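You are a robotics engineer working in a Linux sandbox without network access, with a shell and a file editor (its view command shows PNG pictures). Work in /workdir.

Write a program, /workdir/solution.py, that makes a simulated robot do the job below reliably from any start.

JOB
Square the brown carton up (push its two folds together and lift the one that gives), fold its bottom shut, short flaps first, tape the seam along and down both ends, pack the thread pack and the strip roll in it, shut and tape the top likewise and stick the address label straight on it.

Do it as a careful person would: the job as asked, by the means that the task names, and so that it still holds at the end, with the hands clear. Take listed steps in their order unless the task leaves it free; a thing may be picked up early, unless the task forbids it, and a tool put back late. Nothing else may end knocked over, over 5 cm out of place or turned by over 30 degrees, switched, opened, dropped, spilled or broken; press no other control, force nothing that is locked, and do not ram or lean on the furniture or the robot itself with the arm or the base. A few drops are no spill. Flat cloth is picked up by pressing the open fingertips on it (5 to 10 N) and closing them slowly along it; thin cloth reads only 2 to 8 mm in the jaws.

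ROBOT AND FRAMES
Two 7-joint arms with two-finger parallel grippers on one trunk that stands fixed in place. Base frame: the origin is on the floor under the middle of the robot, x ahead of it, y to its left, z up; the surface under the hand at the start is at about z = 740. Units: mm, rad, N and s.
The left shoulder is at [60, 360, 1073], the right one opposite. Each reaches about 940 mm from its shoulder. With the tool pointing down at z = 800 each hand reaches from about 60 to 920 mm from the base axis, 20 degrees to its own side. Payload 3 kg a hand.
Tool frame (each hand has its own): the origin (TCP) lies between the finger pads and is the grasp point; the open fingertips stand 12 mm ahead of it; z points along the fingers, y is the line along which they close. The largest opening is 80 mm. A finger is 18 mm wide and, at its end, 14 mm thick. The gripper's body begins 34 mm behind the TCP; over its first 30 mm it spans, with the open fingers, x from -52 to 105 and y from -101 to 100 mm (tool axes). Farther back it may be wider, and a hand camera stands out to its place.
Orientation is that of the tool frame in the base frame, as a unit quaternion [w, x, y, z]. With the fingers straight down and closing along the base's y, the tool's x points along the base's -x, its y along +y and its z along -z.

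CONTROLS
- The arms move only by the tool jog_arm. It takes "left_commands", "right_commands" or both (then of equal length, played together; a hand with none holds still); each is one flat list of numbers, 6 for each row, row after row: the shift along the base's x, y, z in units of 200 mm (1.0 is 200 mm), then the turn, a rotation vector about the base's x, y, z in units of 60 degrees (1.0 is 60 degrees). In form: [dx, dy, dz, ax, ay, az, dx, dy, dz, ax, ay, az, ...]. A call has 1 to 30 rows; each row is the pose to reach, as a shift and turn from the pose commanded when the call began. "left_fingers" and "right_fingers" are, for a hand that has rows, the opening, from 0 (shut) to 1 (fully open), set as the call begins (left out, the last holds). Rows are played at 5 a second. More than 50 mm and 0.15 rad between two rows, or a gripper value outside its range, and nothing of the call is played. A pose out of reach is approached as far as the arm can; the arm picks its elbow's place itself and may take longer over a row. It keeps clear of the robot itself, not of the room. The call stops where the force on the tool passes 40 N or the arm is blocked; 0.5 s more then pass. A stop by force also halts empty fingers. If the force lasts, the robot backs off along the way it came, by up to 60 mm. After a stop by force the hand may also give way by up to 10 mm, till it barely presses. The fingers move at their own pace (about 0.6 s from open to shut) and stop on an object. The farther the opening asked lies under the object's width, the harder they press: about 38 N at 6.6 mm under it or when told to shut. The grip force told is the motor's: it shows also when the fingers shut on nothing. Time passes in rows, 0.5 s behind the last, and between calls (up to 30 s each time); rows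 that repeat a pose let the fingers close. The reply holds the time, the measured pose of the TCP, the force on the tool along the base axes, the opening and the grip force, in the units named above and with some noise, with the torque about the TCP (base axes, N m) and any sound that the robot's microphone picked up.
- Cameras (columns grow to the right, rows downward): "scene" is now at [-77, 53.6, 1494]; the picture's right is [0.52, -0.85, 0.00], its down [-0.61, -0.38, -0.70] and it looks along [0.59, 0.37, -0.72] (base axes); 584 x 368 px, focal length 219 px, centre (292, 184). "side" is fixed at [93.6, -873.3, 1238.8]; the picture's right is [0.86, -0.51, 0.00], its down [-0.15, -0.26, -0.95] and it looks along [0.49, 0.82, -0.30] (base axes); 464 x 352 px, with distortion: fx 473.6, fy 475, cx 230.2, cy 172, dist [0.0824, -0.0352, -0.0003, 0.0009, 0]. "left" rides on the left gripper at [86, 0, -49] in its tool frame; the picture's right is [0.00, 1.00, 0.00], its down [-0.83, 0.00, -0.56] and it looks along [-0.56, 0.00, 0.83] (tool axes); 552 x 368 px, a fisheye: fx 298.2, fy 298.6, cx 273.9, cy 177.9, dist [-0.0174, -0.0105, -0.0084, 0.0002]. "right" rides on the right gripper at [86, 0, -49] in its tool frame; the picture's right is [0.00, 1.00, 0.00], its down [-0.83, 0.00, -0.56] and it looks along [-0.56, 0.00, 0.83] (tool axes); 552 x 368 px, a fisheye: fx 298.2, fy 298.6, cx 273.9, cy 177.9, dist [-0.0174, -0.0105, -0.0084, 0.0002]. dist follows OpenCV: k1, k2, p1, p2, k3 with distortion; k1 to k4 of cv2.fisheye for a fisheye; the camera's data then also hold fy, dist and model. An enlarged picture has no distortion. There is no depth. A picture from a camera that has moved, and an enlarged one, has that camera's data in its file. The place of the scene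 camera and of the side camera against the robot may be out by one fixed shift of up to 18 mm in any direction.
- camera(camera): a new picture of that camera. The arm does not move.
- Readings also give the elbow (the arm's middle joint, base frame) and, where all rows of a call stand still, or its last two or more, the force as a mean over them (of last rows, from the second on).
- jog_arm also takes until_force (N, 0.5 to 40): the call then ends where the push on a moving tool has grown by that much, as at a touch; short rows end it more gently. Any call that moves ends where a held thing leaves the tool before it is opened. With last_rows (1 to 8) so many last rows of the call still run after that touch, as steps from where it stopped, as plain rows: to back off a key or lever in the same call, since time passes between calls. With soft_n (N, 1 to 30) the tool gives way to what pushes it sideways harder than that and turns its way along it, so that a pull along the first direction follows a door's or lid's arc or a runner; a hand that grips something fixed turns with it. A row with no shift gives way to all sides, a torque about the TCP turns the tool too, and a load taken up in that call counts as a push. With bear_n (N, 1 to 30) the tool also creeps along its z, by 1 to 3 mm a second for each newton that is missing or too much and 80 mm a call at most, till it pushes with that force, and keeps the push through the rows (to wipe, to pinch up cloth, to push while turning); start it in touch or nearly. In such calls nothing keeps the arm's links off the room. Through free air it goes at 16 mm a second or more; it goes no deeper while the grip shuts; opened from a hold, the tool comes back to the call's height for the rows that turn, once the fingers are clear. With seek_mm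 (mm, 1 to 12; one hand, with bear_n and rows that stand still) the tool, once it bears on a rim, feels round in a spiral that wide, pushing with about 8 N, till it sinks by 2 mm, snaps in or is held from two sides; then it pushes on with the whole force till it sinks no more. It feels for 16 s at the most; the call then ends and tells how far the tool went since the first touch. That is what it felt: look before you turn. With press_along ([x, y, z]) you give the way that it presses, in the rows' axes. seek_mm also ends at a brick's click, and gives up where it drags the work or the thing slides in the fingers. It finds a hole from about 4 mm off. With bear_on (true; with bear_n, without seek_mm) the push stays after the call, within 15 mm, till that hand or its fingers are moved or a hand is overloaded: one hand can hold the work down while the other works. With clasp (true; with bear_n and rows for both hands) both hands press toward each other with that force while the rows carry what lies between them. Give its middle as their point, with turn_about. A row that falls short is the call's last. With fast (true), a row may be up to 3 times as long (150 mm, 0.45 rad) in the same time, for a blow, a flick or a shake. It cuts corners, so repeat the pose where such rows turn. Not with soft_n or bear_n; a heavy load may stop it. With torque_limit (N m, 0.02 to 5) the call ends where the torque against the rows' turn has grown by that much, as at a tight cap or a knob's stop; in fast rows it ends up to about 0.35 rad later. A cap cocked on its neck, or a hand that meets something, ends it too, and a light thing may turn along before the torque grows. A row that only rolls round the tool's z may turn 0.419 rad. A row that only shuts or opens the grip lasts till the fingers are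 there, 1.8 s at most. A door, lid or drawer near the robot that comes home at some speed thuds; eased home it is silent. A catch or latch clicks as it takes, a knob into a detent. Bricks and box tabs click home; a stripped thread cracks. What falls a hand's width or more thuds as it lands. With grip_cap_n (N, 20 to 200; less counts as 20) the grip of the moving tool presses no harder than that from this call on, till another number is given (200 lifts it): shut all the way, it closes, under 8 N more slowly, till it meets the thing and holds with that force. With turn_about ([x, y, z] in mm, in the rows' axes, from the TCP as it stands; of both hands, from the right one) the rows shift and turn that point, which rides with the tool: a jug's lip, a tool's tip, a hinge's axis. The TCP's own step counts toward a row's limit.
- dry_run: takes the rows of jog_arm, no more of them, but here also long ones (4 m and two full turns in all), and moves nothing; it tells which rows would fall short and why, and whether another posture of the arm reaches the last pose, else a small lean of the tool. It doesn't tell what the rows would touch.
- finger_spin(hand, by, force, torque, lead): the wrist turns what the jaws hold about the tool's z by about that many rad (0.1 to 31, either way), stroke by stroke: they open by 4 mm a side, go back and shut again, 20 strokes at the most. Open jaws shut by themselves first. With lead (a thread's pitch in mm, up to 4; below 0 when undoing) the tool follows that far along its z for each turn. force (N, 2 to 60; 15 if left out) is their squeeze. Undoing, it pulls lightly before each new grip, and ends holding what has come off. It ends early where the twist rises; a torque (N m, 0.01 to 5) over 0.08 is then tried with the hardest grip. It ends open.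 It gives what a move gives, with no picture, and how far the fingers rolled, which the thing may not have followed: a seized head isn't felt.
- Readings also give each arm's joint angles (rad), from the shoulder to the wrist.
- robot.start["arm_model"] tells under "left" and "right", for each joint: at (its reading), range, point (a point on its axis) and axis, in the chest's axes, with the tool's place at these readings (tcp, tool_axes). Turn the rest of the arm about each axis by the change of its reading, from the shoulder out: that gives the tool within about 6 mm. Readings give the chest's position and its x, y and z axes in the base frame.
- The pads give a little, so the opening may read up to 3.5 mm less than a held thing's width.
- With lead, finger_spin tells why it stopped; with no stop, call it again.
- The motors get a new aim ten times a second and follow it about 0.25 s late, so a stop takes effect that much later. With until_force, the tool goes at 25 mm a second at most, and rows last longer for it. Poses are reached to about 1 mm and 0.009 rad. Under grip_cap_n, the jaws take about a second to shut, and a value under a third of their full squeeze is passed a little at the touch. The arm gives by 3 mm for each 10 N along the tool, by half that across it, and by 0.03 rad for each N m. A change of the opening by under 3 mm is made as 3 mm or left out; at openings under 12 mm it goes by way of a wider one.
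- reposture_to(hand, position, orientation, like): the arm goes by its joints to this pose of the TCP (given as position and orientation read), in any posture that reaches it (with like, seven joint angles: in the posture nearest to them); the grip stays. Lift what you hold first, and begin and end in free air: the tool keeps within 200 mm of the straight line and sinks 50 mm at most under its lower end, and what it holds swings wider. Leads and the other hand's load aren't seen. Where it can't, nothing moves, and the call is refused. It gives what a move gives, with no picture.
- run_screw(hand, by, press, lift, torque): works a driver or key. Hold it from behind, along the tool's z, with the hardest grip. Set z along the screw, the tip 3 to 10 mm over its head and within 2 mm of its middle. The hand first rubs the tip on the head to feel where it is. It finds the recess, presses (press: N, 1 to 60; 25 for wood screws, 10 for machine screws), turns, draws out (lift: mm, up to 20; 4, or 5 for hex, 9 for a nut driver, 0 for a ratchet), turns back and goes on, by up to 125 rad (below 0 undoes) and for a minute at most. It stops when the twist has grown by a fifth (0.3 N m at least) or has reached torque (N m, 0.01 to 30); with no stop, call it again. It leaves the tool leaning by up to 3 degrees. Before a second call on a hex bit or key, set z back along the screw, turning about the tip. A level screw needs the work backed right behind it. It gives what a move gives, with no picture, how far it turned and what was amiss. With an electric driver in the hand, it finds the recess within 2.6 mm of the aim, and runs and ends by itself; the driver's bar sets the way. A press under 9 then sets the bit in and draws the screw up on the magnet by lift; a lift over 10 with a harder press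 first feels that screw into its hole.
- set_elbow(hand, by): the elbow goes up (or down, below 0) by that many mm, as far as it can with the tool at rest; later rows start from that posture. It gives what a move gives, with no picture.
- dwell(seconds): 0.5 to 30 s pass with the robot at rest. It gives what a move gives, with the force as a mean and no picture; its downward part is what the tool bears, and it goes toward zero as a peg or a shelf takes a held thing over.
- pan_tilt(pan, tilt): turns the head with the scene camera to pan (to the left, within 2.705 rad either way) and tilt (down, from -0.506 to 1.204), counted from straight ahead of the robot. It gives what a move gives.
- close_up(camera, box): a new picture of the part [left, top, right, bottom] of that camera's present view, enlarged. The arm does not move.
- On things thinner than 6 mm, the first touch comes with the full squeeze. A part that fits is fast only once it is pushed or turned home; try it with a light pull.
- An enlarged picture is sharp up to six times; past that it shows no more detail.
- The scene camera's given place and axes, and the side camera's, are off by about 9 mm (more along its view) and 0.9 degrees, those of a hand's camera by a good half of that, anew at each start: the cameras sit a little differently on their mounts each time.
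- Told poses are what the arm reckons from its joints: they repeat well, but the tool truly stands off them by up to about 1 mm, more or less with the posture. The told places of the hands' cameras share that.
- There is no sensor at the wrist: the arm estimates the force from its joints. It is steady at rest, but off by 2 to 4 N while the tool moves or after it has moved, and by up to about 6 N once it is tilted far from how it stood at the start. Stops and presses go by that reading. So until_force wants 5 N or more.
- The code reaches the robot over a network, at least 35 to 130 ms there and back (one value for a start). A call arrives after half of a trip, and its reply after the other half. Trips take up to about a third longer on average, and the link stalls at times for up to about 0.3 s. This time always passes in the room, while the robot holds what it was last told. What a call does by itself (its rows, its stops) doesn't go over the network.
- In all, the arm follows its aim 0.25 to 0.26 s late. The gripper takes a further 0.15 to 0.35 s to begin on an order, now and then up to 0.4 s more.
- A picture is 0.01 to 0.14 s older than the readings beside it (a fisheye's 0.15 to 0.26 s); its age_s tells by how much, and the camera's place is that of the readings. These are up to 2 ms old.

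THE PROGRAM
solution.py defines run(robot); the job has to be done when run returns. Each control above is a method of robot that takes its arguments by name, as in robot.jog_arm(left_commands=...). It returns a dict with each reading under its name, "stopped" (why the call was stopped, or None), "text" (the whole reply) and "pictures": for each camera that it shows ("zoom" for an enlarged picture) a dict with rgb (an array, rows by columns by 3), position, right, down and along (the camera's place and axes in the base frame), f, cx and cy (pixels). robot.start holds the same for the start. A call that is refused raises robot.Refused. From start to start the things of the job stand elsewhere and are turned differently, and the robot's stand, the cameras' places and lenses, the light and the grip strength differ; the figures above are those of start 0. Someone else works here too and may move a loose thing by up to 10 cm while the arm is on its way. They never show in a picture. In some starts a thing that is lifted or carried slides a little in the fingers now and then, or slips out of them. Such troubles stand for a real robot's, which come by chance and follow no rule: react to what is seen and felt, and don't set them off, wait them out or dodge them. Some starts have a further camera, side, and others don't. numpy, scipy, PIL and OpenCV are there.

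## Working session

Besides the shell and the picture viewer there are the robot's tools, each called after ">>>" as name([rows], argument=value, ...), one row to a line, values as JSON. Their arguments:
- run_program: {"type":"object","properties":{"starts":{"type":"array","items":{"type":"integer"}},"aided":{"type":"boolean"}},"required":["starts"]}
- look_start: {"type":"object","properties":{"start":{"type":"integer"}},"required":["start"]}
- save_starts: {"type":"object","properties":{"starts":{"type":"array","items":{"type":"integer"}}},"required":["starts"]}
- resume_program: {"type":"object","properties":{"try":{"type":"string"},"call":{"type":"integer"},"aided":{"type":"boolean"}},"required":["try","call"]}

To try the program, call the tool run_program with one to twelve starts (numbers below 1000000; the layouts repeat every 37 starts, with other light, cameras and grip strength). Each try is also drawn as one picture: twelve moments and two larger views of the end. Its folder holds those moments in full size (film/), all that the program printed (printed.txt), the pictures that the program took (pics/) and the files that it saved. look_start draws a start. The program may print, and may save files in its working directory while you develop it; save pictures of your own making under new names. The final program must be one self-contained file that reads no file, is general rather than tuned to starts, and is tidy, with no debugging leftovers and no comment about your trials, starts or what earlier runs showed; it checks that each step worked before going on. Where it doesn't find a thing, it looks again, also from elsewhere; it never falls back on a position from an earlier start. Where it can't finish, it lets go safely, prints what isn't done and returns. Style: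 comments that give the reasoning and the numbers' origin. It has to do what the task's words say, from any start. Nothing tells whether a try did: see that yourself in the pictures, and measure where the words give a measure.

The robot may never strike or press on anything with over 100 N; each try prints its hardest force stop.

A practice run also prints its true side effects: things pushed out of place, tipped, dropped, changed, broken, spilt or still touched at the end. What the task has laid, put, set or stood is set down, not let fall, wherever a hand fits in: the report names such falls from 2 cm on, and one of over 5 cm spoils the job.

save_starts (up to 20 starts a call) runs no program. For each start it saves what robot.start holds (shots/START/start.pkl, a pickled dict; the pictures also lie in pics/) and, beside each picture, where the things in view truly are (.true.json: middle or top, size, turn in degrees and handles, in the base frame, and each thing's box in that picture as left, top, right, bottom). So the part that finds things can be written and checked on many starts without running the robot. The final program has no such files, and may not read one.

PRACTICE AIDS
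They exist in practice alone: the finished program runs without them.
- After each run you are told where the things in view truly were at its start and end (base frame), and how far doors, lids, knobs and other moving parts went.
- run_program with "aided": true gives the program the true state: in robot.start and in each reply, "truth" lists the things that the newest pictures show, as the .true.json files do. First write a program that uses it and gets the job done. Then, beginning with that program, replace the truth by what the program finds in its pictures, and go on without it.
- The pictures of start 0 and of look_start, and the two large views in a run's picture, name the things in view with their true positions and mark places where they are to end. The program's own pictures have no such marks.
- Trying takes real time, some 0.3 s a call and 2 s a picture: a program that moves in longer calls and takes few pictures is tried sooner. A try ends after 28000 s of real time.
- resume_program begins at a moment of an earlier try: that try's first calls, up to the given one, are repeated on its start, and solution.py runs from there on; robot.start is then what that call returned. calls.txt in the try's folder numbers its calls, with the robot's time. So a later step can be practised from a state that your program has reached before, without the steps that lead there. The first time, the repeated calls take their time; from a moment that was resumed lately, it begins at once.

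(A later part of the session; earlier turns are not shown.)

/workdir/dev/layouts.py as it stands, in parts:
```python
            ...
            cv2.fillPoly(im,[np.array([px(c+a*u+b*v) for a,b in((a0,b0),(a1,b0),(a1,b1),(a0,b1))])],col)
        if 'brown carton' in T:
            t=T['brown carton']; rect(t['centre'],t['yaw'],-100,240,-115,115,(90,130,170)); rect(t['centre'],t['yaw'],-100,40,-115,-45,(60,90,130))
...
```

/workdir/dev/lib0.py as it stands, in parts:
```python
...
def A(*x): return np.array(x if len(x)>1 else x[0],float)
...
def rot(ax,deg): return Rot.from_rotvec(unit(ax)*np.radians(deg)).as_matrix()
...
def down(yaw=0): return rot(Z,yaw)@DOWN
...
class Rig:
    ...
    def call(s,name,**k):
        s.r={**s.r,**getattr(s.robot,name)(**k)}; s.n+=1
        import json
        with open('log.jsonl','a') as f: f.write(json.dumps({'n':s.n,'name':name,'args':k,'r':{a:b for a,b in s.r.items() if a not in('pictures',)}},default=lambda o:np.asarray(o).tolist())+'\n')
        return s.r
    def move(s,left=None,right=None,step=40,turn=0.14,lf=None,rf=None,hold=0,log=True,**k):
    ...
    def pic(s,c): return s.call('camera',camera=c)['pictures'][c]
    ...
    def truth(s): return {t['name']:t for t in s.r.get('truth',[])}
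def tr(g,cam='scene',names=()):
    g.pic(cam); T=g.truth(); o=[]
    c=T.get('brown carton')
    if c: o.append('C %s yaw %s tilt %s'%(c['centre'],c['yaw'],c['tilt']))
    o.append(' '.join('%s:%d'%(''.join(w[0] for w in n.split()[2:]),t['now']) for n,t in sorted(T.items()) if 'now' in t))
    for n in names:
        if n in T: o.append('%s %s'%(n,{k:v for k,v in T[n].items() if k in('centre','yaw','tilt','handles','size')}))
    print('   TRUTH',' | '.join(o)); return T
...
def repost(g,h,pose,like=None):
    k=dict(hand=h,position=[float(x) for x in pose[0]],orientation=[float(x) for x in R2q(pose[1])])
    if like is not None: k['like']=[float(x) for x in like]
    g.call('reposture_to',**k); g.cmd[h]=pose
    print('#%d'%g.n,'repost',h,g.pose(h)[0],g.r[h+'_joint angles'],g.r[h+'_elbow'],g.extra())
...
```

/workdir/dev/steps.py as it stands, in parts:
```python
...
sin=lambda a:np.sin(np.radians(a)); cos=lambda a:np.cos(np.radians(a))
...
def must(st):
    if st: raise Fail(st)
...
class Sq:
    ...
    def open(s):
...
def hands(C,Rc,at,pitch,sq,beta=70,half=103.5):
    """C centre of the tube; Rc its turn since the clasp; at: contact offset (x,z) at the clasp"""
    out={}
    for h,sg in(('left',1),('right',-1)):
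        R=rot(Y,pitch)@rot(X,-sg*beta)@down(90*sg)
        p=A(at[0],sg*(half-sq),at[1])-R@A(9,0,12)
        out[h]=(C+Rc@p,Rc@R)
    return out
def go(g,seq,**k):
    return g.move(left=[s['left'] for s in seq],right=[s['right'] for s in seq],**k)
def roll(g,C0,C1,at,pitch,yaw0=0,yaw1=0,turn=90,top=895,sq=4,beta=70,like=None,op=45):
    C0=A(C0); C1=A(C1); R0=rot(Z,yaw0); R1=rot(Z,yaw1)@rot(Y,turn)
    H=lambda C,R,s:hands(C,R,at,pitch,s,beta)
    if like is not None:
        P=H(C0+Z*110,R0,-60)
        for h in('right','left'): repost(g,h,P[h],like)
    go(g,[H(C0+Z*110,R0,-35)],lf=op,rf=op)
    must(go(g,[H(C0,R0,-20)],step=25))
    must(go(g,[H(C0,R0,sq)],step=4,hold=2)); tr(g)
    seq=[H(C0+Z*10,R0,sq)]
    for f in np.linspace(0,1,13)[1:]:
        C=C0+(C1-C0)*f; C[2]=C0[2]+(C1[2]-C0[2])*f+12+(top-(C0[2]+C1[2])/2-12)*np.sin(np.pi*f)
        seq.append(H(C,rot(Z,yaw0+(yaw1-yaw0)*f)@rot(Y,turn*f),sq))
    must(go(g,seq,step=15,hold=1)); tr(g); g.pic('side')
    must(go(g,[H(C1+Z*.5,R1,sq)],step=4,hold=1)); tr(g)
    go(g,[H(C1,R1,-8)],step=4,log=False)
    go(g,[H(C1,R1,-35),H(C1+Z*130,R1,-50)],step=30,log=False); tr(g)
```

View /workdir/dev/m.png

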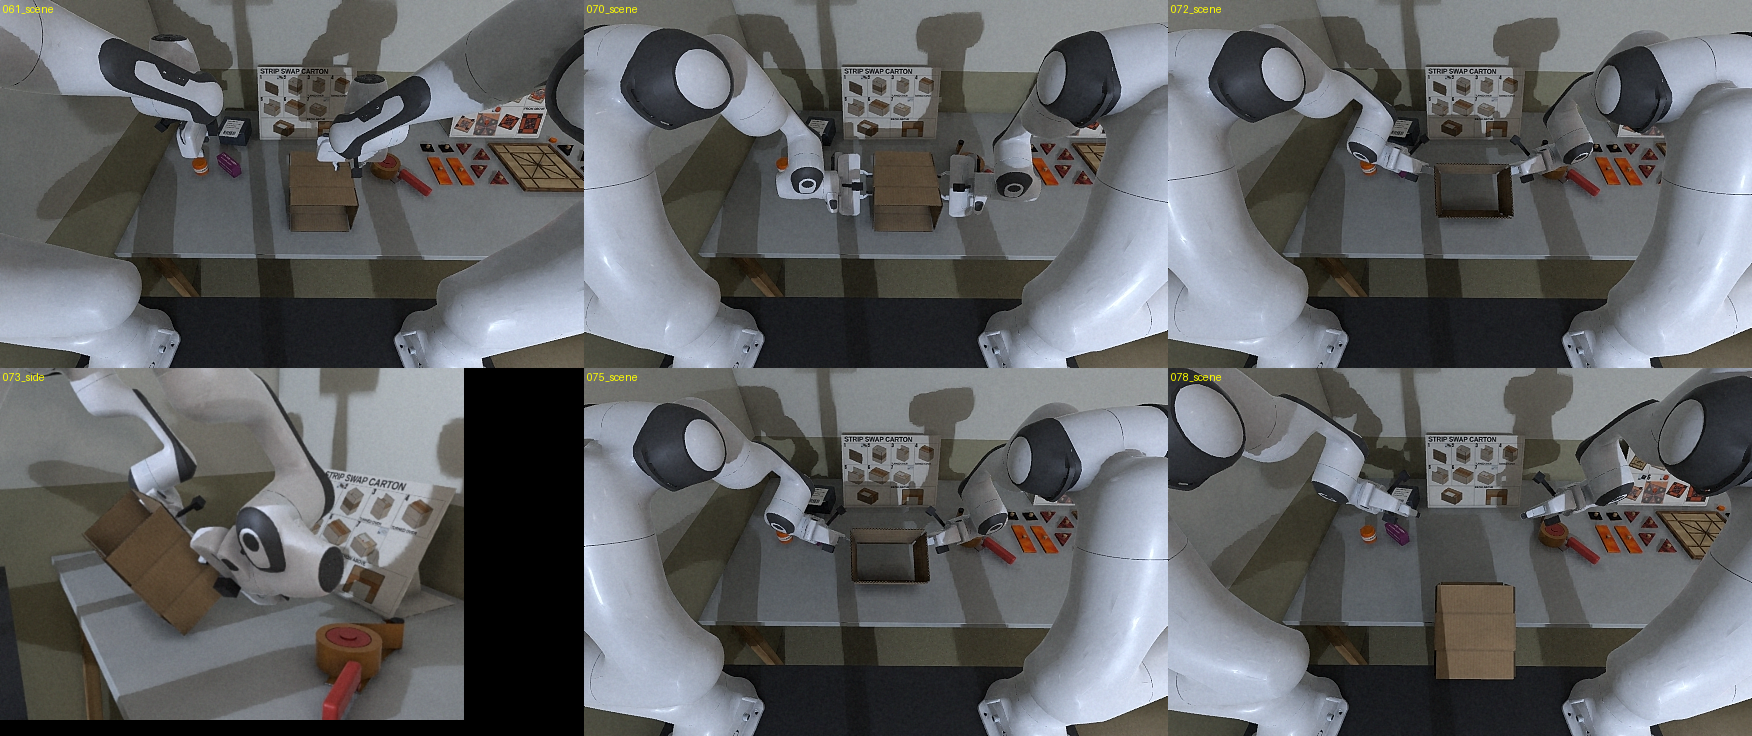

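```bash
cd /workdir; cat > solution.py <<'E'
import sys,time; sys.path.insert(0,'/workdir/dev')
from steps import *
def rel(g):
    g.pic('scene'); T=g.truth(); c=T['brown carton']; l=T.get('brown carton left wall'); r=T.get('brown carton right wall')
    print('    C',c['centre'],c['yaw'],c['tilt'],'L',l and (l['centre'],l['now']),'R',r and r['centre'])
def run(robot):
    g=Rig(robot)
    try:
        g.move(right=((490,-230,1000),None),log=False)
        C0=A(490,-102,813.5); at=(0,25); pitch=-45; beta=80; I=np.eye(3); sq=8
        H=lambda C,R,s:hands(C,R,at,pitch,s,beta)
        P=H(C0+Z*110,I,-60)
        for h in('right','left'): repost(g,h,P[h],[0.18,0.3,0.01,2.6,1.97,1.18,-0.59])
        go(g,[H(C0+Z*110,I,-35)],lf=70,rf=70,log=False)
        must(go(g,[H(C0,I,-20)],step=25,log=False))
        must(go(g,[H(C0,I,sq)],step=4,hold=2)); rel(g)
        must(go(g,[H(C0+Z*20,I,sq)],step=5,hold=2)); rel(g)
        must(go(g,[H(C0+Z*80,I,sq)],step=10,hold=2)); rel(g); g.pic('left'); g.pic('side')
        g.call('dwell',seconds=3); rel(g)
        for a in(15,30,45,60,75,90):
            must(go(g,[H(C0+Z*80,rot(Y,a),sq)],turn=.07,hold=2)); rel(g)
    except Fail as e: print('FAIL',e)
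E
```

```text
(no output)
```

>>> resume_program(try="028_start5", call=42, aided=true)

```text
start 5: the program ran to its end; ended at 128 s after 27 calls; force stops 0; side effects: swap carton right is still touched; swap carton left is still touched; picture: runs/031_start5/film.png
truly, at the start (base frame, mm): brown carton middle [635.0, 34.0, 742.0], turned -87.0 degrees; thread pack middle [660.0, 242.0, 765.0], turned -135.0 degrees; brown carton inside top [595.0, 32.0, 813.0], turned -87.0 degrees; strip roll middle [649.0, 352.0, 765.0], turned -31.0 degrees; address label middle [835.0, 250.0, 815.0], turned -98.0 degrees; brown carton back wall middle [643.0, -106.0, 751.0], turned to 178.0 degrees (shut 90.0, open 0.0); brown carton right wall middle [644.0, -136.0, 744.0], turned to 2.0 degrees (shut 90.0, open 0.0); brown carton back bottom flap middle [562.0, -111.0, 751.0], turned to 0.0 degrees (shut 90.0, open 0.0); brown carton back top flap middle [724.0, -101.0, 751.0], turned to 0.0 degrees (shut 90.0, open 0.0); brown carton right bottom flap middle [567.0, -140.0, 744.0], turned to -0.0 degrees (shut 90.0, open 0.0); brown carton right top flap middle [722.0, -132.0, 744.0], turned to -0.0 degrees (shut 90.0, open 0.0); brown carton front bottom flap middle [554.0, 29.0, 742.0], turned to 0.0 degrees (shut 90.0, open 0.0); brown carton front top flap middle [716.0, 38.0, 742.0], turned to 0.0 degrees (shut 90.0, open 0.0); brown carton left wall middle [633.0, 64.0, 748.0], turned to 2.0 degrees (shut 90.0, open 0.0); brown carton left bottom flap middle [556.0, 59.0, 748.0], turned to 0.0 degrees (shut 90.0, open 0.0); brown carton left top flap middle [710.0, 68.0, 748.0], turned to 0.0 degrees (shut 90.0, open 0.0)
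truly, at the end (base frame, mm): brown carton middle [420.0, -103.0, 893.0], turned -90.0 degrees; thread pack middle [660.0, 242.0, 765.0], turned -135.0 degrees; strip roll middle [649.0, 352.0, 765.0], turned -31.0 degrees; address label middle [835.0, 250.0, 815.0], turned -98.0 degrees; brown carton left wall middle [492.0, -1.0, 892.0], turned to 90.5 degrees (shut 90.0, open 0.0); brown carton right wall middle [491.0, -204.0, 893.0], turned to 90.5 degrees (shut 90.0, open 0.0); brown carton right top flap middle [491.0, -205.0, 816.0], turned to -0.0 degrees (shut 90.0, open 0.0); brown carton left top flap middle [492.0, -1.0, 815.0], turned to 0.1 degrees (shut 90.0, open 0.0); brown carton left bottom flap middle [492.0, 0.0, 969.0], turned to 0.3 degrees (shut 90.0, open 0.0); brown carton right bottom flap middle [491.0, -204.0, 971.0], turned to -0.0 degrees (shut 90.0, open 0.0); brown carton back wall middle [563.0, -102.0, 893.0], turned to 89.5 degrees (shut 90.0, open 0.0); brown carton back top flap middle [564.0, -102.0, 812.0], turned to 0.0 degrees (shut 90.0, open 0.0); brown carton back bottom flap middle [563.0, -101.0, 974.0], turned to 0.2 degrees (shut 90.0, open 0.0); brown carton front top flap middle [420.0, -103.0, 811.0], turned to 0.2 degrees (shut 90.0, open 0.0); brown carton front bottom flap middle [419.0, -102.0, 974.0], turned to 0.1 degrees (shut 90.0, open 0.0); red tape gun middle [636.0, -409.0, 769.0], turned 35.0 degrees
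truly, parts that move: brown carton back wall turns from 90 (shut) to 0 (open) degrees: 178 at the start, 89.5 to 178 on the way, 89.5 at the end; brown carton right wall turns from 90 (shut) to 0 (open) degrees: 2 at the start, 2 to 90.5 on the way, 90.5 at the end; brown carton back bottom flap turns from 90 (shut) to 0 (open) degrees: 0 at the start, 0 to 0.2 on the way, 0.2 at the end; brown carton back top flap turns from 90 (shut) to 0 (open) degrees: 0 at the start, 0 to 0 on the way, 0 at the end; brown carton right bottom flap turns from 90 (shut) to 0 (open) degrees: -0 at the start, -0 to -0 on the way, -0 at the end; brown carton right top flap turns from 90 (shut) to 0 (open) degrees: -0 at the start, -0 to -0 on the way, -0 at the end; brown carton front bottom flap turns from 90 (shut) to 0 (open) degrees: 0 at the start, 0 to 0.1 on the way, 0.1 at the end; brown carton front top flap turns from 90 (shut) to 0 (open) degrees: 0 at the start, 0 to 0.2 on the way, 0.2 at the end
-219.   834.2] err [ 0.4 -8.1  0.5] F [  0.4 -16.1   2.4] op 69.9 ey -357.0 
    C [491.0, -101.0, 742.0] -90.0 0 L ([490.0, 0.0, 814.0], 89.5) R [491.0, -204.0, 814.0]
#8 110.2 l [495.5  15.1 852.1] err [ 0.7  8.2 -1.6] F [-2.4 12.8  0. ] op 69.9 ey 309.2 
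#8 110.2 r [ 495.9 -218.5  853.2] err [ 1.1 -7.6 -0.5] F [  0.2 -15.5   0.3] op 69.9 ey -357.9 
    C [491.0, -101.0, 760.0] -90.0 0 L ([490.0, 0.0, 832.0], 89.2) R [491.0, -203.0, 833.0]
#10 112.6 l [496.   15.3 911.9] err [ 1.2  8.4 -1.8] F [-2.1 13.8  0.7] op 69.9 ey 315.0 
#10 112.6 r [ 495.4 -218.6  912.9] err [ 0.6 -7.7 -0.8] F [ -0.2 -16.2   0.4] op 69.9 ey -362.2 
    C [491.0, -101.0, 820.0] -90.0 0 L ([491.0, 0.0, 892.0], 89.6) R [491.0, -203.0, 892.0]
    C [491.0, -101.0, 820.0] -90.0 0 L ([491.0, 0.0, 892.0], 89.6) R [491.0, -203.0, 892.0]
#16 118.5 l [501.5  15.7 910.1] err [ 1.6  8.8 -1.7] F [-2.7 13.6  0. ] op 69.9 ey 316.0 
#16 118.5 r [ 500.4 -218.3  911.4] err [ 0.5 -7.4 -0.4] F [ -1.8 -14.5   1.1] op 69.9 ey -361.0 
    C [472.0, -102.0, 823.0] -90.0 15 L ([491.0, 0.0, 892.0], 89.8) R [491.0, -203.0, 893.0]
#18 120.5 l [505.7  14.6 908.1] err [ 1.4  7.7 -0.5] F [-1.  16.   0.7] op 69.9 ey 317.0 
#18 120.5 r [ 504.8 -219.2  908.3] err [ 0.5 -8.3 -0.3] F [ -1.8 -16.1   0.6] op 69.9 ey -361.2 
    C [455.0, -103.0, 831.0] -90.0 30 L ([491.0, -1.0, 893.0], 90.2) R [491.0, -204.0, 893.0]
#20 122.4 l [509.1  15.6 903. ] err [ 1.4  8.7 -1.4] F [-3.  14.6 -0.9] op 69.9 ey 318.9 
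#20 122.4 r [ 508.5 -218.5  903.6] err [ 0.8 -7.6 -0.8] F [ -1.1 -17.5   0.1] op 69.9 ey -355.0 
    C [440.0, -102.0, 841.0] -90.0 45 L ([491.0, 0.0, 892.0], 90.2) R [491.0, -203.0, 893.0]
#22 124.4 l [511.6  15.5 898.5] err [ 1.7  8.6 -1. ] F [-2.6 13.   0.5] op 69.9 ey 320.9 
#22 124.4 r [ 511.2 -218.3  899.2] err [ 1.3 -7.4 -0.3] F [  0.  -15.3   1.9] op 69.9 ey -355.0 
    C [429.0, -102.0, 857.0] -90.0 60 L ([491.0, 0.0, 893.0], 90.2) R [491.0, -203.0, 893.0]
#24 126.3 l [512.6  14.7 893. ] err [ 1.8  7.8 -1.1] F [-2.  13.3 -0.2] op 69.9 ey 319.1 
#24 126.3 r [ 512.  -219.2  893.8] err [ 1.2 -8.3 -0.3] F [  0.4 -16.4   1.2] op 69.9 ey -355.1 
    C [422.0, -103.0, 874.0] -90.0 75 L ([492.0, -1.0, 892.0], 90.1) R [491.0, -204.0, 894.0]
#26 128.3 l [512.4  14.8 887.4] err [ 2.2  7.9 -1.3] F [-3.6 14.7  1.1] op 69.9 ey 321.1 
#26 128.3 r [ 511.4 -219.1  888.3] err [ 1.2 -8.2 -0.4] F [ -0.1 -17.3   0.5] op 69.9 ey -356.1 
    C [420.0, -103.0, 893.0] -90.0 90 L ([492.0, -1.0, 892.0], 90.5) R [491.0, -204.0, 894.0]
```

```bash
cd /workdir; cat runs/031_start5/printed.txt | tail -42
```

```text
#2 repost right [ 495.1 -278.9  943.4] [0.049, 0.25, -0.335, 2.468, 1.412, 1.599, -0.374] [215.1, -379.9, 1359.7] 
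#3 repost left [494.8  74.9 943.4] [0.061, 0.23, 0.188, 2.48, 1.841, 1.269, -0.382] [210.0, 334.9, 1362.0] 
#6 108.3 l [495.6  14.8 833.9] err [0.8 7.9 0.2] F [-3.6 15.3  4.2] op 69.9 ey 306.8 
#6 108.3 r [ 495.2 -219.   834.2] err [ 0.4 -8.1  0.5] F [  0.4 -16.1   2.4] op 69.9 ey -357.0 
    C [491.0, -101.0, 742.0] -90.0 0 L ([490.0, 0.0, 814.0], 89.5) R [491.0, -204.0, 814.0]
#8 110.2 l [495.5  15.1 852.1] err [ 0.7  8.2 -1.6] F [-2.4 12.8  0. ] op 69.9 ey 309.2 
#8 110.2 r [ 495.9 -218.5  853.2] err [ 1.1 -7.6 -0.5] F [  0.2 -15.5   0.3] op 69.9 ey -357.9 
    C [491.0, -101.0, 760.0] -90.0 0 L ([490.0, 0.0, 832.0], 89.2) R [491.0, -203.0, 833.0]
#10 112.6 l [496.   15.3 911.9] err [ 1.2  8.4 -1.8] F [-2.1 13.8  0.7] op 69.9 ey 315.0 
#10 112.6 r [ 495.4 -218.6  912.9] err [ 0.6 -7.7 -0.8] F [ -0.2 -16.2   0.4] op 69.9 ey -362.2 
    C [491.0, -101.0, 820.0] -90.0 0 L ([491.0, 0.0, 892.0], 89.6) R [491.0, -203.0, 892.0]
    C [491.0, -101.0, 820.0] -90.0 0 L ([491.0, 0.0, 892.0], 89.6) R [491.0, -203.0, 892.0]
#16 118.5 l [501.5  15.7 910.1] err [ 1.6  8.8 -1.7] F [-2.7 13.6  0. ] op 69.9 ey 316.0 
#16 118.5 r [ 500.4 -218.3  911.4] err [ 0.5 -7.4 -0.4] F [ -1.8 -14.5   1.1] op 69.9 ey -361.0 
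    C [472.0, -102.0, 823.0] -90.0 15 L ([491.0, 0.0, 892.0], 89.8) R [491.0, -203.0, 893.0]
#18 120.5 l [505.7  14.6 908.1] err [ 1.4  7.7 -0.5] F [-1.  16.   0.7] op 69.9 ey 317.0 
#18 120.5 r [ 504.8 -219.2  908.3] err [ 0.5 -8.3 -0.3] F [ -1.8 -16.1   0.6] op 69.9 ey -361.2 
    C [455.0, -103.0, 831.0] -90.0 30 L ([491.0, -1.0, 893.0], 90.2) R [491.0, -204.0, 893.0]
#20 122.4 l [509.1  15.6 903. ] err [ 1.4  8.7 -1.4] F [-3.  14.6 -0.9] op 69.9 ey 318.9 
#20 122.4 r [ 508.5 -218.5  903.6] err [ 0.8 -7.6 -0.8] F [ -1.1 -17.5   0.1] op 69.9 ey -355.0 
    C [440.0, -102.0, 841.0] -90.0 45 L ([491.0, 0.0, 892.0], 90.2) R [491.0, -203.0, 893.0]
#22 124.4 l [511.6  15.5 898.5] err [ 1.7  8.6 -1. ] F [-2.6 13.   0.5] op 69.9 ey 320.9 
#22 124.4 r [ 511.2 -218.3  899.2] err [ 1.3 -7.4 -0.3] F [  0.  -15.3   1.9] op 69.9 ey -355.0 
    C [429.0, -102.0, 857.0] -90.0 60 L ([491.0, 0.0, 893.0], 90.2) R [491.0, -203.0, 893.0]
#24 126.3 l [512.6  14.7 893. ] err [ 1.8  7.8 -1.1] F [-2.  13.3 -0.2] op 69.9 ey 319.1 
#24 126.3 r [ 512.  -219.2  893.8] err [ 1.2 -8.3 -0.3] F [  0.4 -16.4   1.2] op 69.9 ey -355.1 
    C [422.0, -103.0, 874.0] -90.0 75 L ([492.0, -1.0, 892.0], 90.1) R [491.0, -204.0, 894.0]
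#26 128.3 l [512.4  14.8 887.4] err [ 2.2  7.9 -1.3] F [-3.6 14.7  1.1] op 69.9 ey 321.1 
#26 128.3 r [ 511.4 -219.1  888.3] err [ 1.2 -8.2 -0.4] F [ -0.1 -17.3   0.5] op 69.9 ey -356.1 
    C [420.0, -103.0, 893.0] -90.0 90 L ([492.0, -1.0, 892.0], 90.5) R [491.0, -204.0, 894.0]
```

```bash
cd /workdir; python3 - <<'E'
s=open('dev/steps.py').read()
i=s.index('def roll(')
s=s[:i]+'''def roll(g,C0,C1,at,pitch,yaw0=0,yaw1=0,turn=90,top=893,sq=8,beta=80,like=None,op=70):
    C0=A(C0); C1=A(C1); R0=rot(Z,yaw0); R1=rot(Z,yaw1)@rot(Y,turn)
    H=lambda C,R,s:hands(C,R,at,pitch,s,beta)
    if like is not None:
        P=H(C0+Z*110,R0,-60)
        for h in('right','left'): repost(g,h,P[h],like)
    go(g,[H(C0+Z*110,R0,-35)],lf=op,rf=op,log=False)
    must(go(g,[H(C0,R0,-20)],step=25,log=False))
    must(go(g,[H(C0,R0,sq)],step=4,hold=2))
    seq=[H(C0+Z*10,R0,sq),H(A(C0[0],C0[1],top),R0,sq)]
    for f in np.linspace(0,1,7)[1:]:
        C=C0+(C1-C0)*f; C[2]=top
        seq.append(H(C,rot(Z,yaw0+(yaw1-yaw0)*f)@rot(Y,turn*f),sq))
    must(go(g,seq+[H(C1+Z*10,R1,sq)],step=12,turn=.09,log=False)); tr(g)
    must(go(g,[H(C1,R1,sq)],step=4,hold=1)); tr(g)
    go(g,[H(C1,R1,-8)],step=4,log=False)
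    go(g,[H(C1,R1,-35)],step=30,log=False); tr(g)
'''
open('dev/steps.py','w').write(s)
E
cat > solution.py <<'E'
import sys,time; sys.path.insert(0,'/workdir/dev')
from steps import *
def run(robot):
    g=Rig(robot)
    try:
        g.move(right=((490,-230,1000),None),log=False)
        roll(g,(490,-102,813.5),(490,0,859),(0,25),-45,like=[0.18,0.3,0.01,2.6,1.97,1.18,-0.59])
        C=A(490,0,904.5)
        def F(y,z,beta):
            o={}
            for h,sg in(('left',1),('right',-1)):
                R=rot(X,-sg*beta)@down(90*sg); o[h]=(C+A(0,sg*y,z)-R@A(0,0,12),R)
            return o
        go(g,[F(140,45,85)],lf=0,rf=0); tr(g); print('RESUME',g.n)
        for y,z in((100,45),(85,45),(70,40),(62,30),(60,20),(60,15)):
            go(g,[F(y,z,85)],step=5,hold=2); tr(g)
        g.pic('side'); g.pic('left')
        go(g,[F(65,30,85),F(120,50,85)],step=10,hold=2); tr(g)
        g.call('dwell',seconds=5); tr(g)
        go(g,[F(65,40,85),F(60,13,85)],step=8,hold=2); tr(g)
        g.call('dwell',seconds=30); tr(g)
        go(g,[F(65,30,85),F(120,50,85)],step=10,hold=2); tr(g)
    except Fail as e: print('FAIL',e)
E
```

```text
(no output)
```

>>> resume_program(try="028_start5", call=42, aided=true)

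```text
start 5: the program ran to its end; ended at 177 s after 39 calls; force stops 0; side effects: none; picture: runs/032_start5/film.png
truly, at the start (base frame, mm): brown carton middle [635.0, 34.0, 742.0], turned -87.0 degrees; thread pack middle [660.0, 242.0, 765.0], turned -135.0 degrees; brown carton inside top [595.0, 32.0, 813.0], turned -87.0 degrees; strip roll middle [649.0, 352.0, 765.0], turned -31.0 degrees; address label middle [835.0, 250.0, 815.0], turned -98.0 degrees; brown carton back wall middle [643.0, -106.0, 751.0], turned to 178.0 degrees (shut 90.0, open 0.0); brown carton right wall middle [644.0, -136.0, 744.0], turned to 2.0 degrees (shut 90.0, open 0.0); brown carton back bottom flap middle [562.0, -111.0, 751.0], turned to 0.0 degrees (shut 90.0, open 0.0); brown carton back top flap middle [724.0, -101.0, 751.0], turned to 0.0 degrees (shut 90.0, open 0.0); brown carton right bottom flap middle [567.0, -140.0, 744.0], turned to -0.0 degrees (shut 90.0, open 0.0); brown carton right top flap middle [722.0, -132.0, 744.0], turned to -0.0 degrees (shut 90.0, open 0.0); brown carton front bottom flap middle [554.0, 29.0, 742.0], turned to 0.0 degrees (shut 90.0, open 0.0); brown carton front top flap middle [716.0, 38.0, 742.0], turned to 0.0 degrees (shut 90.0, open 0.0); brown carton left wall middle [633.0, 64.0, 748.0], turned to 2.0 degrees (shut 90.0, open 0.0); brown carton left bottom flap middle [556.0, 59.0, 748.0], turned to 0.0 degrees (shut 90.0, open 0.0); brown carton left top flap middle [710.0, 68.0, 748.0], turned to 0.0 degrees (shut 90.0, open 0.0)
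truly, at the end (base frame, mm): brown carton middle [418.0, -2.0, 856.0], turned -89.0 degrees; thread pack middle [660.0, 242.0, 765.0], turned -135.0 degrees; brown carton inside top [490.0, -1.0, 896.0], turned -89.0 degrees; address label middle [835.0, 250.0, 815.0], turned -98.0 degrees; brown carton right bottom flap middle [491.0, -79.0, 923.0], turned to 45.0 degrees (shut 90.0, open 0.0); brown carton left bottom flap middle [488.0, 75.0, 924.0], turned to 44.8 degrees (shut 90.0, open 0.0); brown carton right wall middle [491.0, -104.0, 856.0], turned to 88.8 degrees (shut 90.0, open 0.0); brown carton left wall middle [489.0, 100.0, 856.0], turned to 88.8 degrees (shut 90.0, open 0.0); brown carton back bottom flap middle [561.0, -2.0, 938.0], turned to 0.2 degrees (shut 90.0, open 0.0); brown carton front bottom flap middle [418.0, -2.0, 938.0], turned to 0.1 degrees (shut 90.0, open 0.0); brown carton back wall middle [562.0, -2.0, 856.0], turned to 91.2 degrees (shut 90.0, open 0.0); brown carton right top flap middle [491.0, -104.0, 779.0], turned to 0.0 degrees (shut 90.0, open 0.0); brown carton back top flap middle [562.0, -2.0, 775.0], turned to 0.0 degrees (shut 90.0, open 0.0); brown carton front top flap middle [418.0, -2.0, 775.0], turned to 0.6 degrees (shut 90.0, open 0.0); red tape gun middle [636.0, -409.0, 769.0], turned 35.0 degrees; label feeder middle [860.0, 246.0, 777.0], turned -98.0 degrees
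truly, parts that move: brown carton back wall turns from 90 (shut) to 0 (open) degrees: 178 at the start, 89.5 to 178 on the way, 91.2 at the end; brown carton right wall turns from 90 (shut) to 0 (open) degrees: 2 at the start, 2 to 90.5 on the way, 88.8 at the end; brown carton back bottom flap turns from 90 (shut) to 0 (open) degrees: 0 at the start, 0 to 0.2 on the way, 0.2 at the end; brown carton back top flap turns from 90 (shut) to 0 (open) degrees: 0 at the start, 0 to 0.2 on the way, 0 at the end; brown carton right bottom flap turns from 90 (shut) to 0 (open) degrees: -0 at the start, -0 to 77.3 on the way, 45 at the end; brown carton right top flap turns from 90 (shut) to 0 (open) degrees: -0 at the start, -0 to -0 on the way, 0 at the end; brown carton front bottom flap turns from 90 (shut) to 0 (open) degrees: 0 at the start, 0 to 0.1 on the way, 0.1 at the end; brown carton front top flap turns from 90 (shut) to 0 (open) degrees: 0 at the start, 0 to 0.6 on the way, 0.6 at the end
 490.6 -100.1  950.1] err [ 0.6 -3.1 -0.4] F [ 0.1 -7.2  0.3] op 0.0 ey -328.9 
   TRUTH C [418.0, -2.0, 859.0] yaw -90.0 tilt 90 | bbf:0 btf:0 bw:90 fbf:0 ftf:0 lbf:20 ltf:0 lw:89 rbf:22 rtf:0 rw:89
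#20 126.8 l [490.1  84.2 945.8] err [0.1 2.2 0.3] F [-1.7  3.3 -0.7] op 0.0 ey 344.1 
#20 126.8 r [490.3 -84.  945.7] err [ 0.3 -2.   0.2] F [ 0.4 -4.8  1. ] op 0.0 ey -323.0 
   TRUTH C [418.0, -4.0, 856.0] yaw -90.0 tilt 90 | bbf:0 btf:0 bw:90 fbf:0 ftf:0 lbf:36 ltf:0 lw:89 rbf:43 rtf:0 rw:89
#22 128.6 l [490.3  74.1 937.1] err [0.3 0.1 1.6] F [-2.5  0.9  5.3] op 0.0 ey 341.0 
#22 128.6 r [490.5 -74.5 937. ] err [ 0.5 -0.5  1.5] F [-1.2 -2.6  4.5] op 0.0 ey -318.9 
   TRUTH C [418.0, -4.0, 856.0] yaw -90.0 tilt 90 | bbf:0 btf:0 bw:90 fbf:0 ftf:0 lbf:52 ltf:0 lw:89 rbf:57 rtf:0 rw:89
#24 130.3 l [490.   72.2 926.7] err [0.  0.2 1.2] F [-0.5 -0.5  5.2] op 0.0 ey 341.0 
#24 130.3 r [490.3 -73.  926.8] err [ 0.3 -1.   1.3] F [-1.3  0.   4.1] op 0.0 ey -316.1 
   TRUTH C [418.0, -4.0, 856.0] yaw -90.0 tilt 90 | bbf:0 btf:0 bw:90 fbf:0 ftf:0 lbf:65 ltf:0 lw:89 rbf:68 rtf:0 rw:89
#26 131.7 l [489.2  72.1 921.8] err [-0.8  0.1  1.3] F [-0.5 -0.2  6.4] op 0.0 ey 341.2 
#26 131.7 r [490.5 -72.1 921.5] err [ 0.5 -0.1  1. ] F [-1.   1.8  4.3] op 0.0 ey -314.8 
   TRUTH C [418.0, -4.0, 856.0] yaw -90.0 tilt 90 | bbf:0 btf:0 bw:90 fbf:0 ftf:0 lbf:72 ltf:0 lw:89 rbf:74 rtf:0 rw:89
#30 134.7 l [489.6 132.2 955. ] err [-0.4  0.2 -0.5] F [-1.  -2.1  0.1] op 0.0 ey 359.0 
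#30 134.7 r [ 489.7 -131.5  955.4] err [-0.3  0.5 -0.1] F [-0.7  0.2  0.6] op 0.0 ey -340.9 
   TRUTH C [418.0, -4.0, 856.0] yaw -90.0 tilt 90 | bbf:0 btf:0 bw:90 fbf:0 ftf:0 lbf:36 lw:89 rbf:37 rtf:0 rw:89
   TRUTH C [418.0, -4.0, 856.0] yaw -90.0 tilt 90 | bbf:0 btf:0 bw:90 fbf:0 ftf:0 lbf:36 lw:89 rbf:37 rtf:0 rw:89
#34 143.8 l [489.7  71.9 919.2] err [-0.3 -0.1  0.7] F [-3.  -1.   6.5] op 0.0 ey 340.9 
#34 143.8 r [489.7 -71.9 919.2] err [-0.3  0.1  0.7] F [-0.1 -0.3  5.1] op 0.0 ey -316.0 
   TRUTH C [418.0, -2.0, 856.0] yaw -89.0 tilt 90 | bbf:0 btf:0 bw:91 fbf:0 ftf:0 lbf:76 lw:88 rbf:77 rtf:0 rw:88
   TRUTH C [418.0, -2.0, 856.0] yaw -89.0 tilt 90 | bbf:0 btf:0 bw:91 fbf:0 ftf:0 lbf:77 lw:88 rbf:77 rtf:0 rw:88
#38 177.3 l [489.9 132.1 955.4] err [-0.1  0.1 -0.1] F [-2.6 -3.1 -0.2] op 0.0 ey 359.0 
#38 177.3 r [ 490.  -131.9  955. ] err [ 0.   0.1 -0.5] F [-0.8  0.2  0.3] op 0.0 ey -342.0 
   TRUTH C [418.0, -2.0, 856.0] yaw -89.0 tilt 90 | bbf:0 btf:0 bw:91 fbf:0 ftf:0 lbf:44 lw:88 rbf:45 rtf:0 rw:88
```

```bash
cd /workdir; cat runs/032_start5/printed.txt | head -24; tail -30 runs/032_start5/calls.txt | cut -c1-100
```

```text
#2 repost right [ 495.1 -278.9  943.4] [0.049, 0.25, -0.335, 2.468, 1.412, 1.599, -0.374] [215.1, -379.9, 1359.7] 
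#3 repost left [494.8  74.9 943.4] [0.061, 0.23, 0.188, 2.48, 1.841, 1.269, -0.382] [210.0, 334.9, 1362.0] 
#6 108.3 l [495.8  14.7 833.9] err [1.  7.8 0.2] F [-2.6 14.3  4.1] op 69.9 ey 306.8 
#6 108.3 r [ 495.5 -219.1  834.1] err [ 0.7 -8.2  0.4] F [  1.  -16.2   2.7] op 69.9 ey -357.0 
   TRUTH C [420.0, 0.0, 868.0] yaw -90.0 tilt 90 | bbf:0 btf:0 bw:90 fbf:0 ftf:0 lbf:0 ltf:0 lw:89 rbf:0 rtf:0 rw:89
#9 115.9 l [511.  116.6 853.4] err [ 0.8  7.7 -0.8] F [-1.7 11.5  1.6] op 69.9 ey 353.9 
#9 115.9 r [ 511.4 -117.3  853.6] err [ 1.2 -8.4 -0.6] F [ -1.6 -16.1   1.3] op 69.9 ey -319.1 
   TRUTH C [419.0, 0.0, 858.0] yaw -90.0 tilt 90 | bbf:0 btf:0 bw:90 fbf:0 ftf:0 lbf:0 ltf:0 lw:89 rbf:0 rtf:0 rw:89
   TRUTH C [418.0, 0.0, 856.0] yaw -90.0 tilt 90 | bbf:0 btf:0 bw:90 fbf:0 ftf:0 lbf:0 ltf:0 lw:89 rbf:0 rtf:0 rw:89
#14 120.3 l [489.7 152.4 950.1] err [-0.3  0.4 -0.4] F [-1.  -3.8 -0.8] op 0.0 ey 365.0 
#14 120.3 r [ 490.  -152.1  950. ] err [ 0.  -0.1 -0.5] F [-1.8  0.7 -0.2] op 0.0 ey -344.8 
   TRUTH C [418.0, 0.0, 856.0] yaw -90.0 tilt 90 | bbf:0 btf:0 bw:90 fbf:0 ftf:0 lbf:0 ltf:0 lw:89 rbf:0 rtf:0 rw:89
RESUME 15
#16 123.1 l [490.2 112.6 950.3] err [ 0.2  0.6 -0.2] F [-1.3 -0.7  0.1] op 0.0 ey 353.0 
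#16 123.1 r [ 490.2 -112.3  950.1] err [ 0.2 -0.3 -0.4] F [-0.7 -1.1  0.3] op 0.0 ey -332.7 
   TRUTH C [418.0, 0.0, 857.0] yaw -90.0 tilt 90 | bbf:0 btf:0 bw:90 fbf:0 ftf:0 lbf:4 ltf:0 lw:89 rbf:4 rtf:0 rw:89
#18 124.9 l [489.9  99.2 949.8] err [-0.1  2.2 -0.7] F [-2.9  3.8  0.1] op 0.0 ey 349.1 
#18 124.9 r [ 490.6 -100.1  950.1] err [ 0.6 -3.1 -0.4] F [ 0.1 -7.2  0.3] op 0.0 ey -328.9 
   TRUTH C [418.0, -2.0, 859.0] yaw -90.0 tilt 90 | bbf:0 btf:0 bw:90 fbf:0 ftf:0 lbf:20 ltf:0 lw:89 rbf:22 rtf:0 rw:89
#20 126.8 l [490.1  84.2 945.8] err [0.1 2.2 0.3] F [-1.7  3.3 -0.7] op 0.0 ey 344.1 
#20 126.8 r [490.3 -84.  945.7] err [ 0.3 -2.   0.2] F [ 0.4 -4.8  1. ] op 0.0 ey -323.0 
   TRUTH C [418.0, -4.0, 856.0] yaw -90.0 tilt 90 | bbf:0 btf:0 bw:90 fbf:0 ftf:0 lbf:36 ltf:0 lw:89 rbf:43 rtf:0 rw:89
#22 128.6 l [490.3  74.1 937.1] err [0.3 0.1 1.6] F [-2.5  0.9  5.3] op 0.0 ey 341.0 
#22 128.6 r [490.5 -74.5 937. ] err [ 0.5 -0.5  1.5] F [-1.2 -2.6  4.5] op 0.0 ey -318.9 
52 116.0 s camera
53 117.4 s jog_arm
54 118.4 s jog_arm
55 118.5 s camera
56 120.3 s jog_arm
57 120.5 s camera
58 123.1 s jog_arm
59 123.2 s camera
60 124.9 s jog_arm
61 125.0 s camera
62 126.8 s jog_arm
63 127.0 s camera
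64 128.6 s jog_arm
65 128.7 s camera
66 130.3 s jog_arm
67 130.5 s camera
68 131.7 s jog_arm
69 131.8 s camera
70 131.9 s camera
71 132.1 s camera
72 134.7 s jog_arm
73 134.8 s camera
74 140.4 s dwell
75 140.6 s camera
76 143.8 s jog_arm
77 143.9 s camera
78 174.5 s dwell
79 174.7 s camera
80 177.3 s jog_arm
81 177.4 s camera
```

```bash
cd /workdir; cat >> dev/steps.py <<'E'
def pairF(C,y,z,beta,cam=1):
    o={}
    for h,sg in(('left',1),('right',-1)):
        R=rot(X,-sg*beta)@down(90*sg*cam); o[h]=(C+A(0,sg*y,z)-R@A(0,0,12),R)
    return o
E
cat > solution.py <<'E'
import sys,time; sys.path.insert(0,'/workdir/dev')
from steps import *
def run(robot):
    g=Rig(robot)
    try:
        C=A(490,-1,904.5)
        go(g,[pairF(C,200,90,85)],log=False)
        repost(g,'right',(A(500,-150,1060),down(90)),[0.3,0,0,2.3,0,1,-1.2])
        g.move(right=(A(561.7,-1,1010),down(90)),rf=30)
        g.move(right=(A(561.7,-1,958),down(90)),step=15)
        g.move(right=(None,None),rf=0,hold=4); tr(g)
        g.move(right=[(A(490,-1,959)+rot(Z,a)@A(71.7,0,0),down(90+a)) for a in range(-10,-91,-10)],hold=1); tr(g)
        g.move(right=(None,None),rf=30,hold=3); tr(g)
        g.move(right=[(A(490,-73,1020),None),(A(490,-200,1050),None)]); tr(g)
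        repost(g,'right',pairF(C,200,90,70)['right'],[0.1,0.4,0,2.4,1.6,1.3,0.3])
        go(g,[pairF(C,110,60,70)],lf=40,rf=40); tr(g); print('RESUME',g.n)
        for a in(0,10,20,30,40,55,70,80,88):
            r=55 if a<40 else 45
            st=go(g,[pairF(C,73.5-r*sin(a)+2*cos(a),3.5+r*cos(a)+2*sin(a)+9*sin(70)*(a>30)*1.,70)],step=4,hold=2); tr(g)
            if st: break
        g.pic('side'); g.pic('left')
    except Fail as e: print('FAIL',e)
E
```

```text
(no output)
```

>>> resume_program(try="032_start5", call=81, aided=true)

```text
start 5: the program ran to its end; ended at 207 s after 25 calls; force stops 1, the hardest at 46 N; side effects: swap carton back bottom is still touched; swap carton front bottom is still touched; picture: runs/033_start5/film.png
truly, at the start (base frame, mm): brown carton middle [635.0, 34.0, 742.0], turned -87.0 degrees; thread pack middle [660.0, 242.0, 765.0], turned -135.0 degrees; brown carton inside top [595.0, 32.0, 813.0], turned -87.0 degrees; strip roll middle [649.0, 352.0, 765.0], turned -31.0 degrees; address label middle [835.0, 250.0, 815.0], turned -98.0 degrees; brown carton back wall middle [643.0, -106.0, 751.0], turned to 178.0 degrees (shut 90.0, open 0.0); brown carton right wall middle [644.0, -136.0, 744.0], turned to 2.0 degrees (shut 90.0, open 0.0); brown carton back bottom flap middle [562.0, -111.0, 751.0], turned to 0.0 degrees (shut 90.0, open 0.0); brown carton back top flap middle [724.0, -101.0, 751.0], turned to 0.0 degrees (shut 90.0, open 0.0); brown carton right bottom flap middle [567.0, -140.0, 744.0], turned to -0.0 degrees (shut 90.0, open 0.0); brown carton right top flap middle [722.0, -132.0, 744.0], turned to -0.0 degrees (shut 90.0, open 0.0); brown carton front bottom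 flap middle [554.0, 29.0, 742.0], turned to 0.0 degrees (shut 90.0, open 0.0); brown carton front top flap middle [716.0, 38.0, 742.0], turned to 0.0 degrees (shut 90.0, open 0.0); brown carton left wall middle [633.0, 64.0, 748.0], turned to 2.0 degrees (shut 90.0, open 0.0); brown carton left bottom flap middle [556.0, 59.0, 748.0], turned to 0.0 degrees (shut 90.0, open 0.0); brown carton left top flap middle [710.0, 68.0, 748.0], turned to 0.0 degrees (shut 90.0, open 0.0)
truly, at the end (base frame, mm): brown carton middle [491.0, 71.0, 856.0], turned 180.0 degrees; thread pack middle [660.0, 242.0, 765.0], turned -135.0 degrees; brown carton inside top [491.0, -1.0, 896.0], turned 180.0 degrees; strip roll middle [649.0, 352.0, 765.0], turned -31.0 degrees; address label middle [835.0, 250.0, 815.0], turned -98.0 degrees; brown carton front bottom flap middle [491.0, 68.0, 938.0], turned to 3.9 degrees (shut 90.0, open 0.0); brown carton back bottom flap middle [491.0, -71.0, 938.0], turned to 3.9 degrees (shut 90.0, open 0.0); brown carton back wall middle [491.0, -73.0, 856.0], turned to 90.1 degrees (shut 90.0, open 0.0); brown carton left bottom flap middle [568.0, -1.0, 924.0], turned to 44.8 degrees (shut 90.0, open 0.0); brown carton right bottom flap middle [414.0, -1.0, 924.0], turned to 44.9 degrees (shut 90.0, open 0.0); brown carton left wall middle [593.0, -2.0, 856.0], turned to 89.9 degrees (shut 90.0, open 0.0); brown carton right wall middle [389.0, -1.0, 856.0], turned to 89.9 degrees (shut 90.0, open 0.0); brown carton front top flap middle [491.0, 70.0, 775.0], turned to 0.8 degrees (shut 90.0, open 0.0); brown carton back top flap middle [491.0, -73.0, 775.0], turned to 0.1 degrees (shut 90.0, open 0.0); brown carton left top flap middle [593.0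, -2.0, 779.0], turned to 0.1 degrees (shut 90.0, open 0.0); brown carton right top flap middle [389.0, -1.0, 779.0], turned to 0.0 degrees (shut 90.0, open 0.0)
truly, parts that move: brown carton back wall turns from 90 (shut) to 0 (open) degrees: 178 at the start, 89.5 to 178 on the way, 90.1 at the end; brown carton right wall turns from 90 (shut) to 0 (open) degrees: 2 at the start, 2 to 90.5 on the way, 89.9 at the end; brown carton back bottom flap turns from 90 (shut) to 0 (open) degrees: 0 at the start, -0.3 to 4 on the way, 3.9 at the end; brown carton back top flap turns from 90 (shut) to 0 (open) degrees: 0 at the start, -0.2 to 0.2 on the way, 0.1 at the end; brown carton right bottom flap turns from 90 (shut) to 0 (open) degrees: -0 at the start, -0 to 77.3 on the way, 44.9 at the end; brown carton right top flap turns from 90 (shut) to 0 (open) degrees: -0 at the start, -0 to -0 on the way, 0 at the end; brown carton front bottom flap turns from 90 (shut) to 0 (open) degrees: 0 at the start, 0 to 4 on the way, 3.9 at the end; brown carton front top flap turns from 90 (shut) to 0 (open) degrees: 0 at the start, 0 to 0.8 on the way, 0.8 at the end
62.2 
   TRUTH C [418.0, 0.0, 856.0] yaw -90.0 tilt 90 | bbf:0 btf:0 bw:91 fbf:0 ftf:0 lbf:44 ltf:0 lw:88 rbf:44 rtf:0 rw:88
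#7 191.3 r [490.  -72.9 959.1] err [ 0.  -0.2  0.1] F [ 0.9 -0.9  1.5] op 3.3 ey -303.1 
   TRUTH C [492.0, 71.0, 857.0] yaw 180.0 tilt 90 | bbf:0 btf:0 bw:91 fbf:0 ftf:0 lbf:44 ltf:0 lw:88 rbf:44 rtf:0 rw:88
#9 193.4 r [490.  -72.9 959.1] err [ 0.  -0.2  0.1] F [ 0.9 -0.8  1.6] op 30.3 ey -303.1 
   TRUTH C [492.0, 70.0, 856.0] yaw 180.0 tilt 90 | bbf:0 btf:0 bw:91 fbf:0 ftf:0 lbf:44 ltf:0 lw:88 rbf:44 rtf:0 rw:88
#11 195.4 r [ 490.  -200.1 1050.1] err [ 0.  -0.1  0.1] F [0.8 0.7 1.2] op 30.3 ey -368.0 
   TRUTH C [492.0, 70.0, 856.0] yaw 180.0 tilt 90 | bbf:0 btf:0 bw:91 fbf:0 ftf:0 lbf:44 ltf:0 lw:88 rbf:44 rtf:0 rw:88
#13 repost right [ 489.8 -212.1  998.6] [0.023, -0.014, -0.086, 2.506, 1.306, 1.333, 0.674] [138.0, -365.0, 1389.8] 
#14 199.4 l [489.5 119.8 969.6] err [-0.5 -0.5  1. ] F [-1.4 -2.4  1.4] op 40.0 ey 345.0 
#14 199.4 r [ 489.6 -121.9  969.1] err [-0.4  0.4  0.5] F [ 0.8 -1.   1.1] op 40.4 ey -342.1 
   TRUTH C [492.0, 70.0, 856.0] yaw 180.0 tilt 90 | bbf:0 btf:0 bw:91 fbf:0 ftf:0 lbf:44 ltf:0 lw:88 rbf:44 rtf:0 rw:88
RESUME 15
#16 202.3 l [489.9  85.5 967. ] err [-0.1 -0.3 -0.1] F [-2.7 -2.2  0. ] op 40.0 ey 337.0 
#16 202.3 r [489.7 -87.8 967.5] err [-0.3 -0.   0.4] F [-1.1 -1.3  1.3] op 40.4 ey -333.0 
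   TRUTH C [492.0, 70.0, 856.0] yaw 180.0 tilt 90 | bbf:1 btf:0 bw:91 fbf:1 ftf:0 lbf:44 ltf:0 lw:88 rbf:44 rtf:0 rw:88
#18 204.1 l [491.3  82.  966.9] err [1.3 5.8 0.3] F [-2.4 10.8  1.3] op 40.0 ey 336.0 
#18 204.1 r [491.3 -84.3 967. ] err [ 1.3 -6.1  0.4] F [ -0.1 -13.3   1. ] op 40.4 ey -332.1 
   TRUTH C [491.0, 71.0, 856.0] yaw 180.0 tilt 90 | bbf:3 btf:0 bw:90 fbf:3 ftf:0 lbf:44 ltf:0 lw:89 rbf:44 rtf:0 rw:89
#20 205.8 l [493.5  82.1 965.1] err [ 3.5 15.3  0.6] F [-2.8 29.4  2.7] op 40.0 ey 336.1 
#20 205.8 r [493.2 -83.7 965.5] err [  3.2 -14.9   1. ] F [  0.5 -31.3   4.1] op 40.4 ey -332.1 
   TRUTH C [491.0, 71.0, 856.0] yaw 180.0 tilt 90 | bbf:4 btf:0 bw:90 fbf:4 ftf:0 lbf:44 ltf:0 lw:89 rbf:44 rtf:0 rw:89
#22 207.0 l [494.   82.6 964.6] err [0. 0. 0.] F [-2.6  2.7 -0.1] op 40.0 ey 336.1 
#22 207.0 r [494.  -84.6 964.6] err [0. 0. 0.] F [-0.2 -3.7  1.4] op 40.4 ey -331.8 stopped in row 3 (right hand): the force on the tool passed its limit at 46 N (the readings are from after the stop)
   TRUTH C [491.0, 71.0, 856.0] yaw 180.0 tilt 90 | bbf:3 btf:0 bw:90 fbf:3 ftf:0 lbf:44 ltf:0 lw:89 rbf:44 rtf:0 rw:89
```

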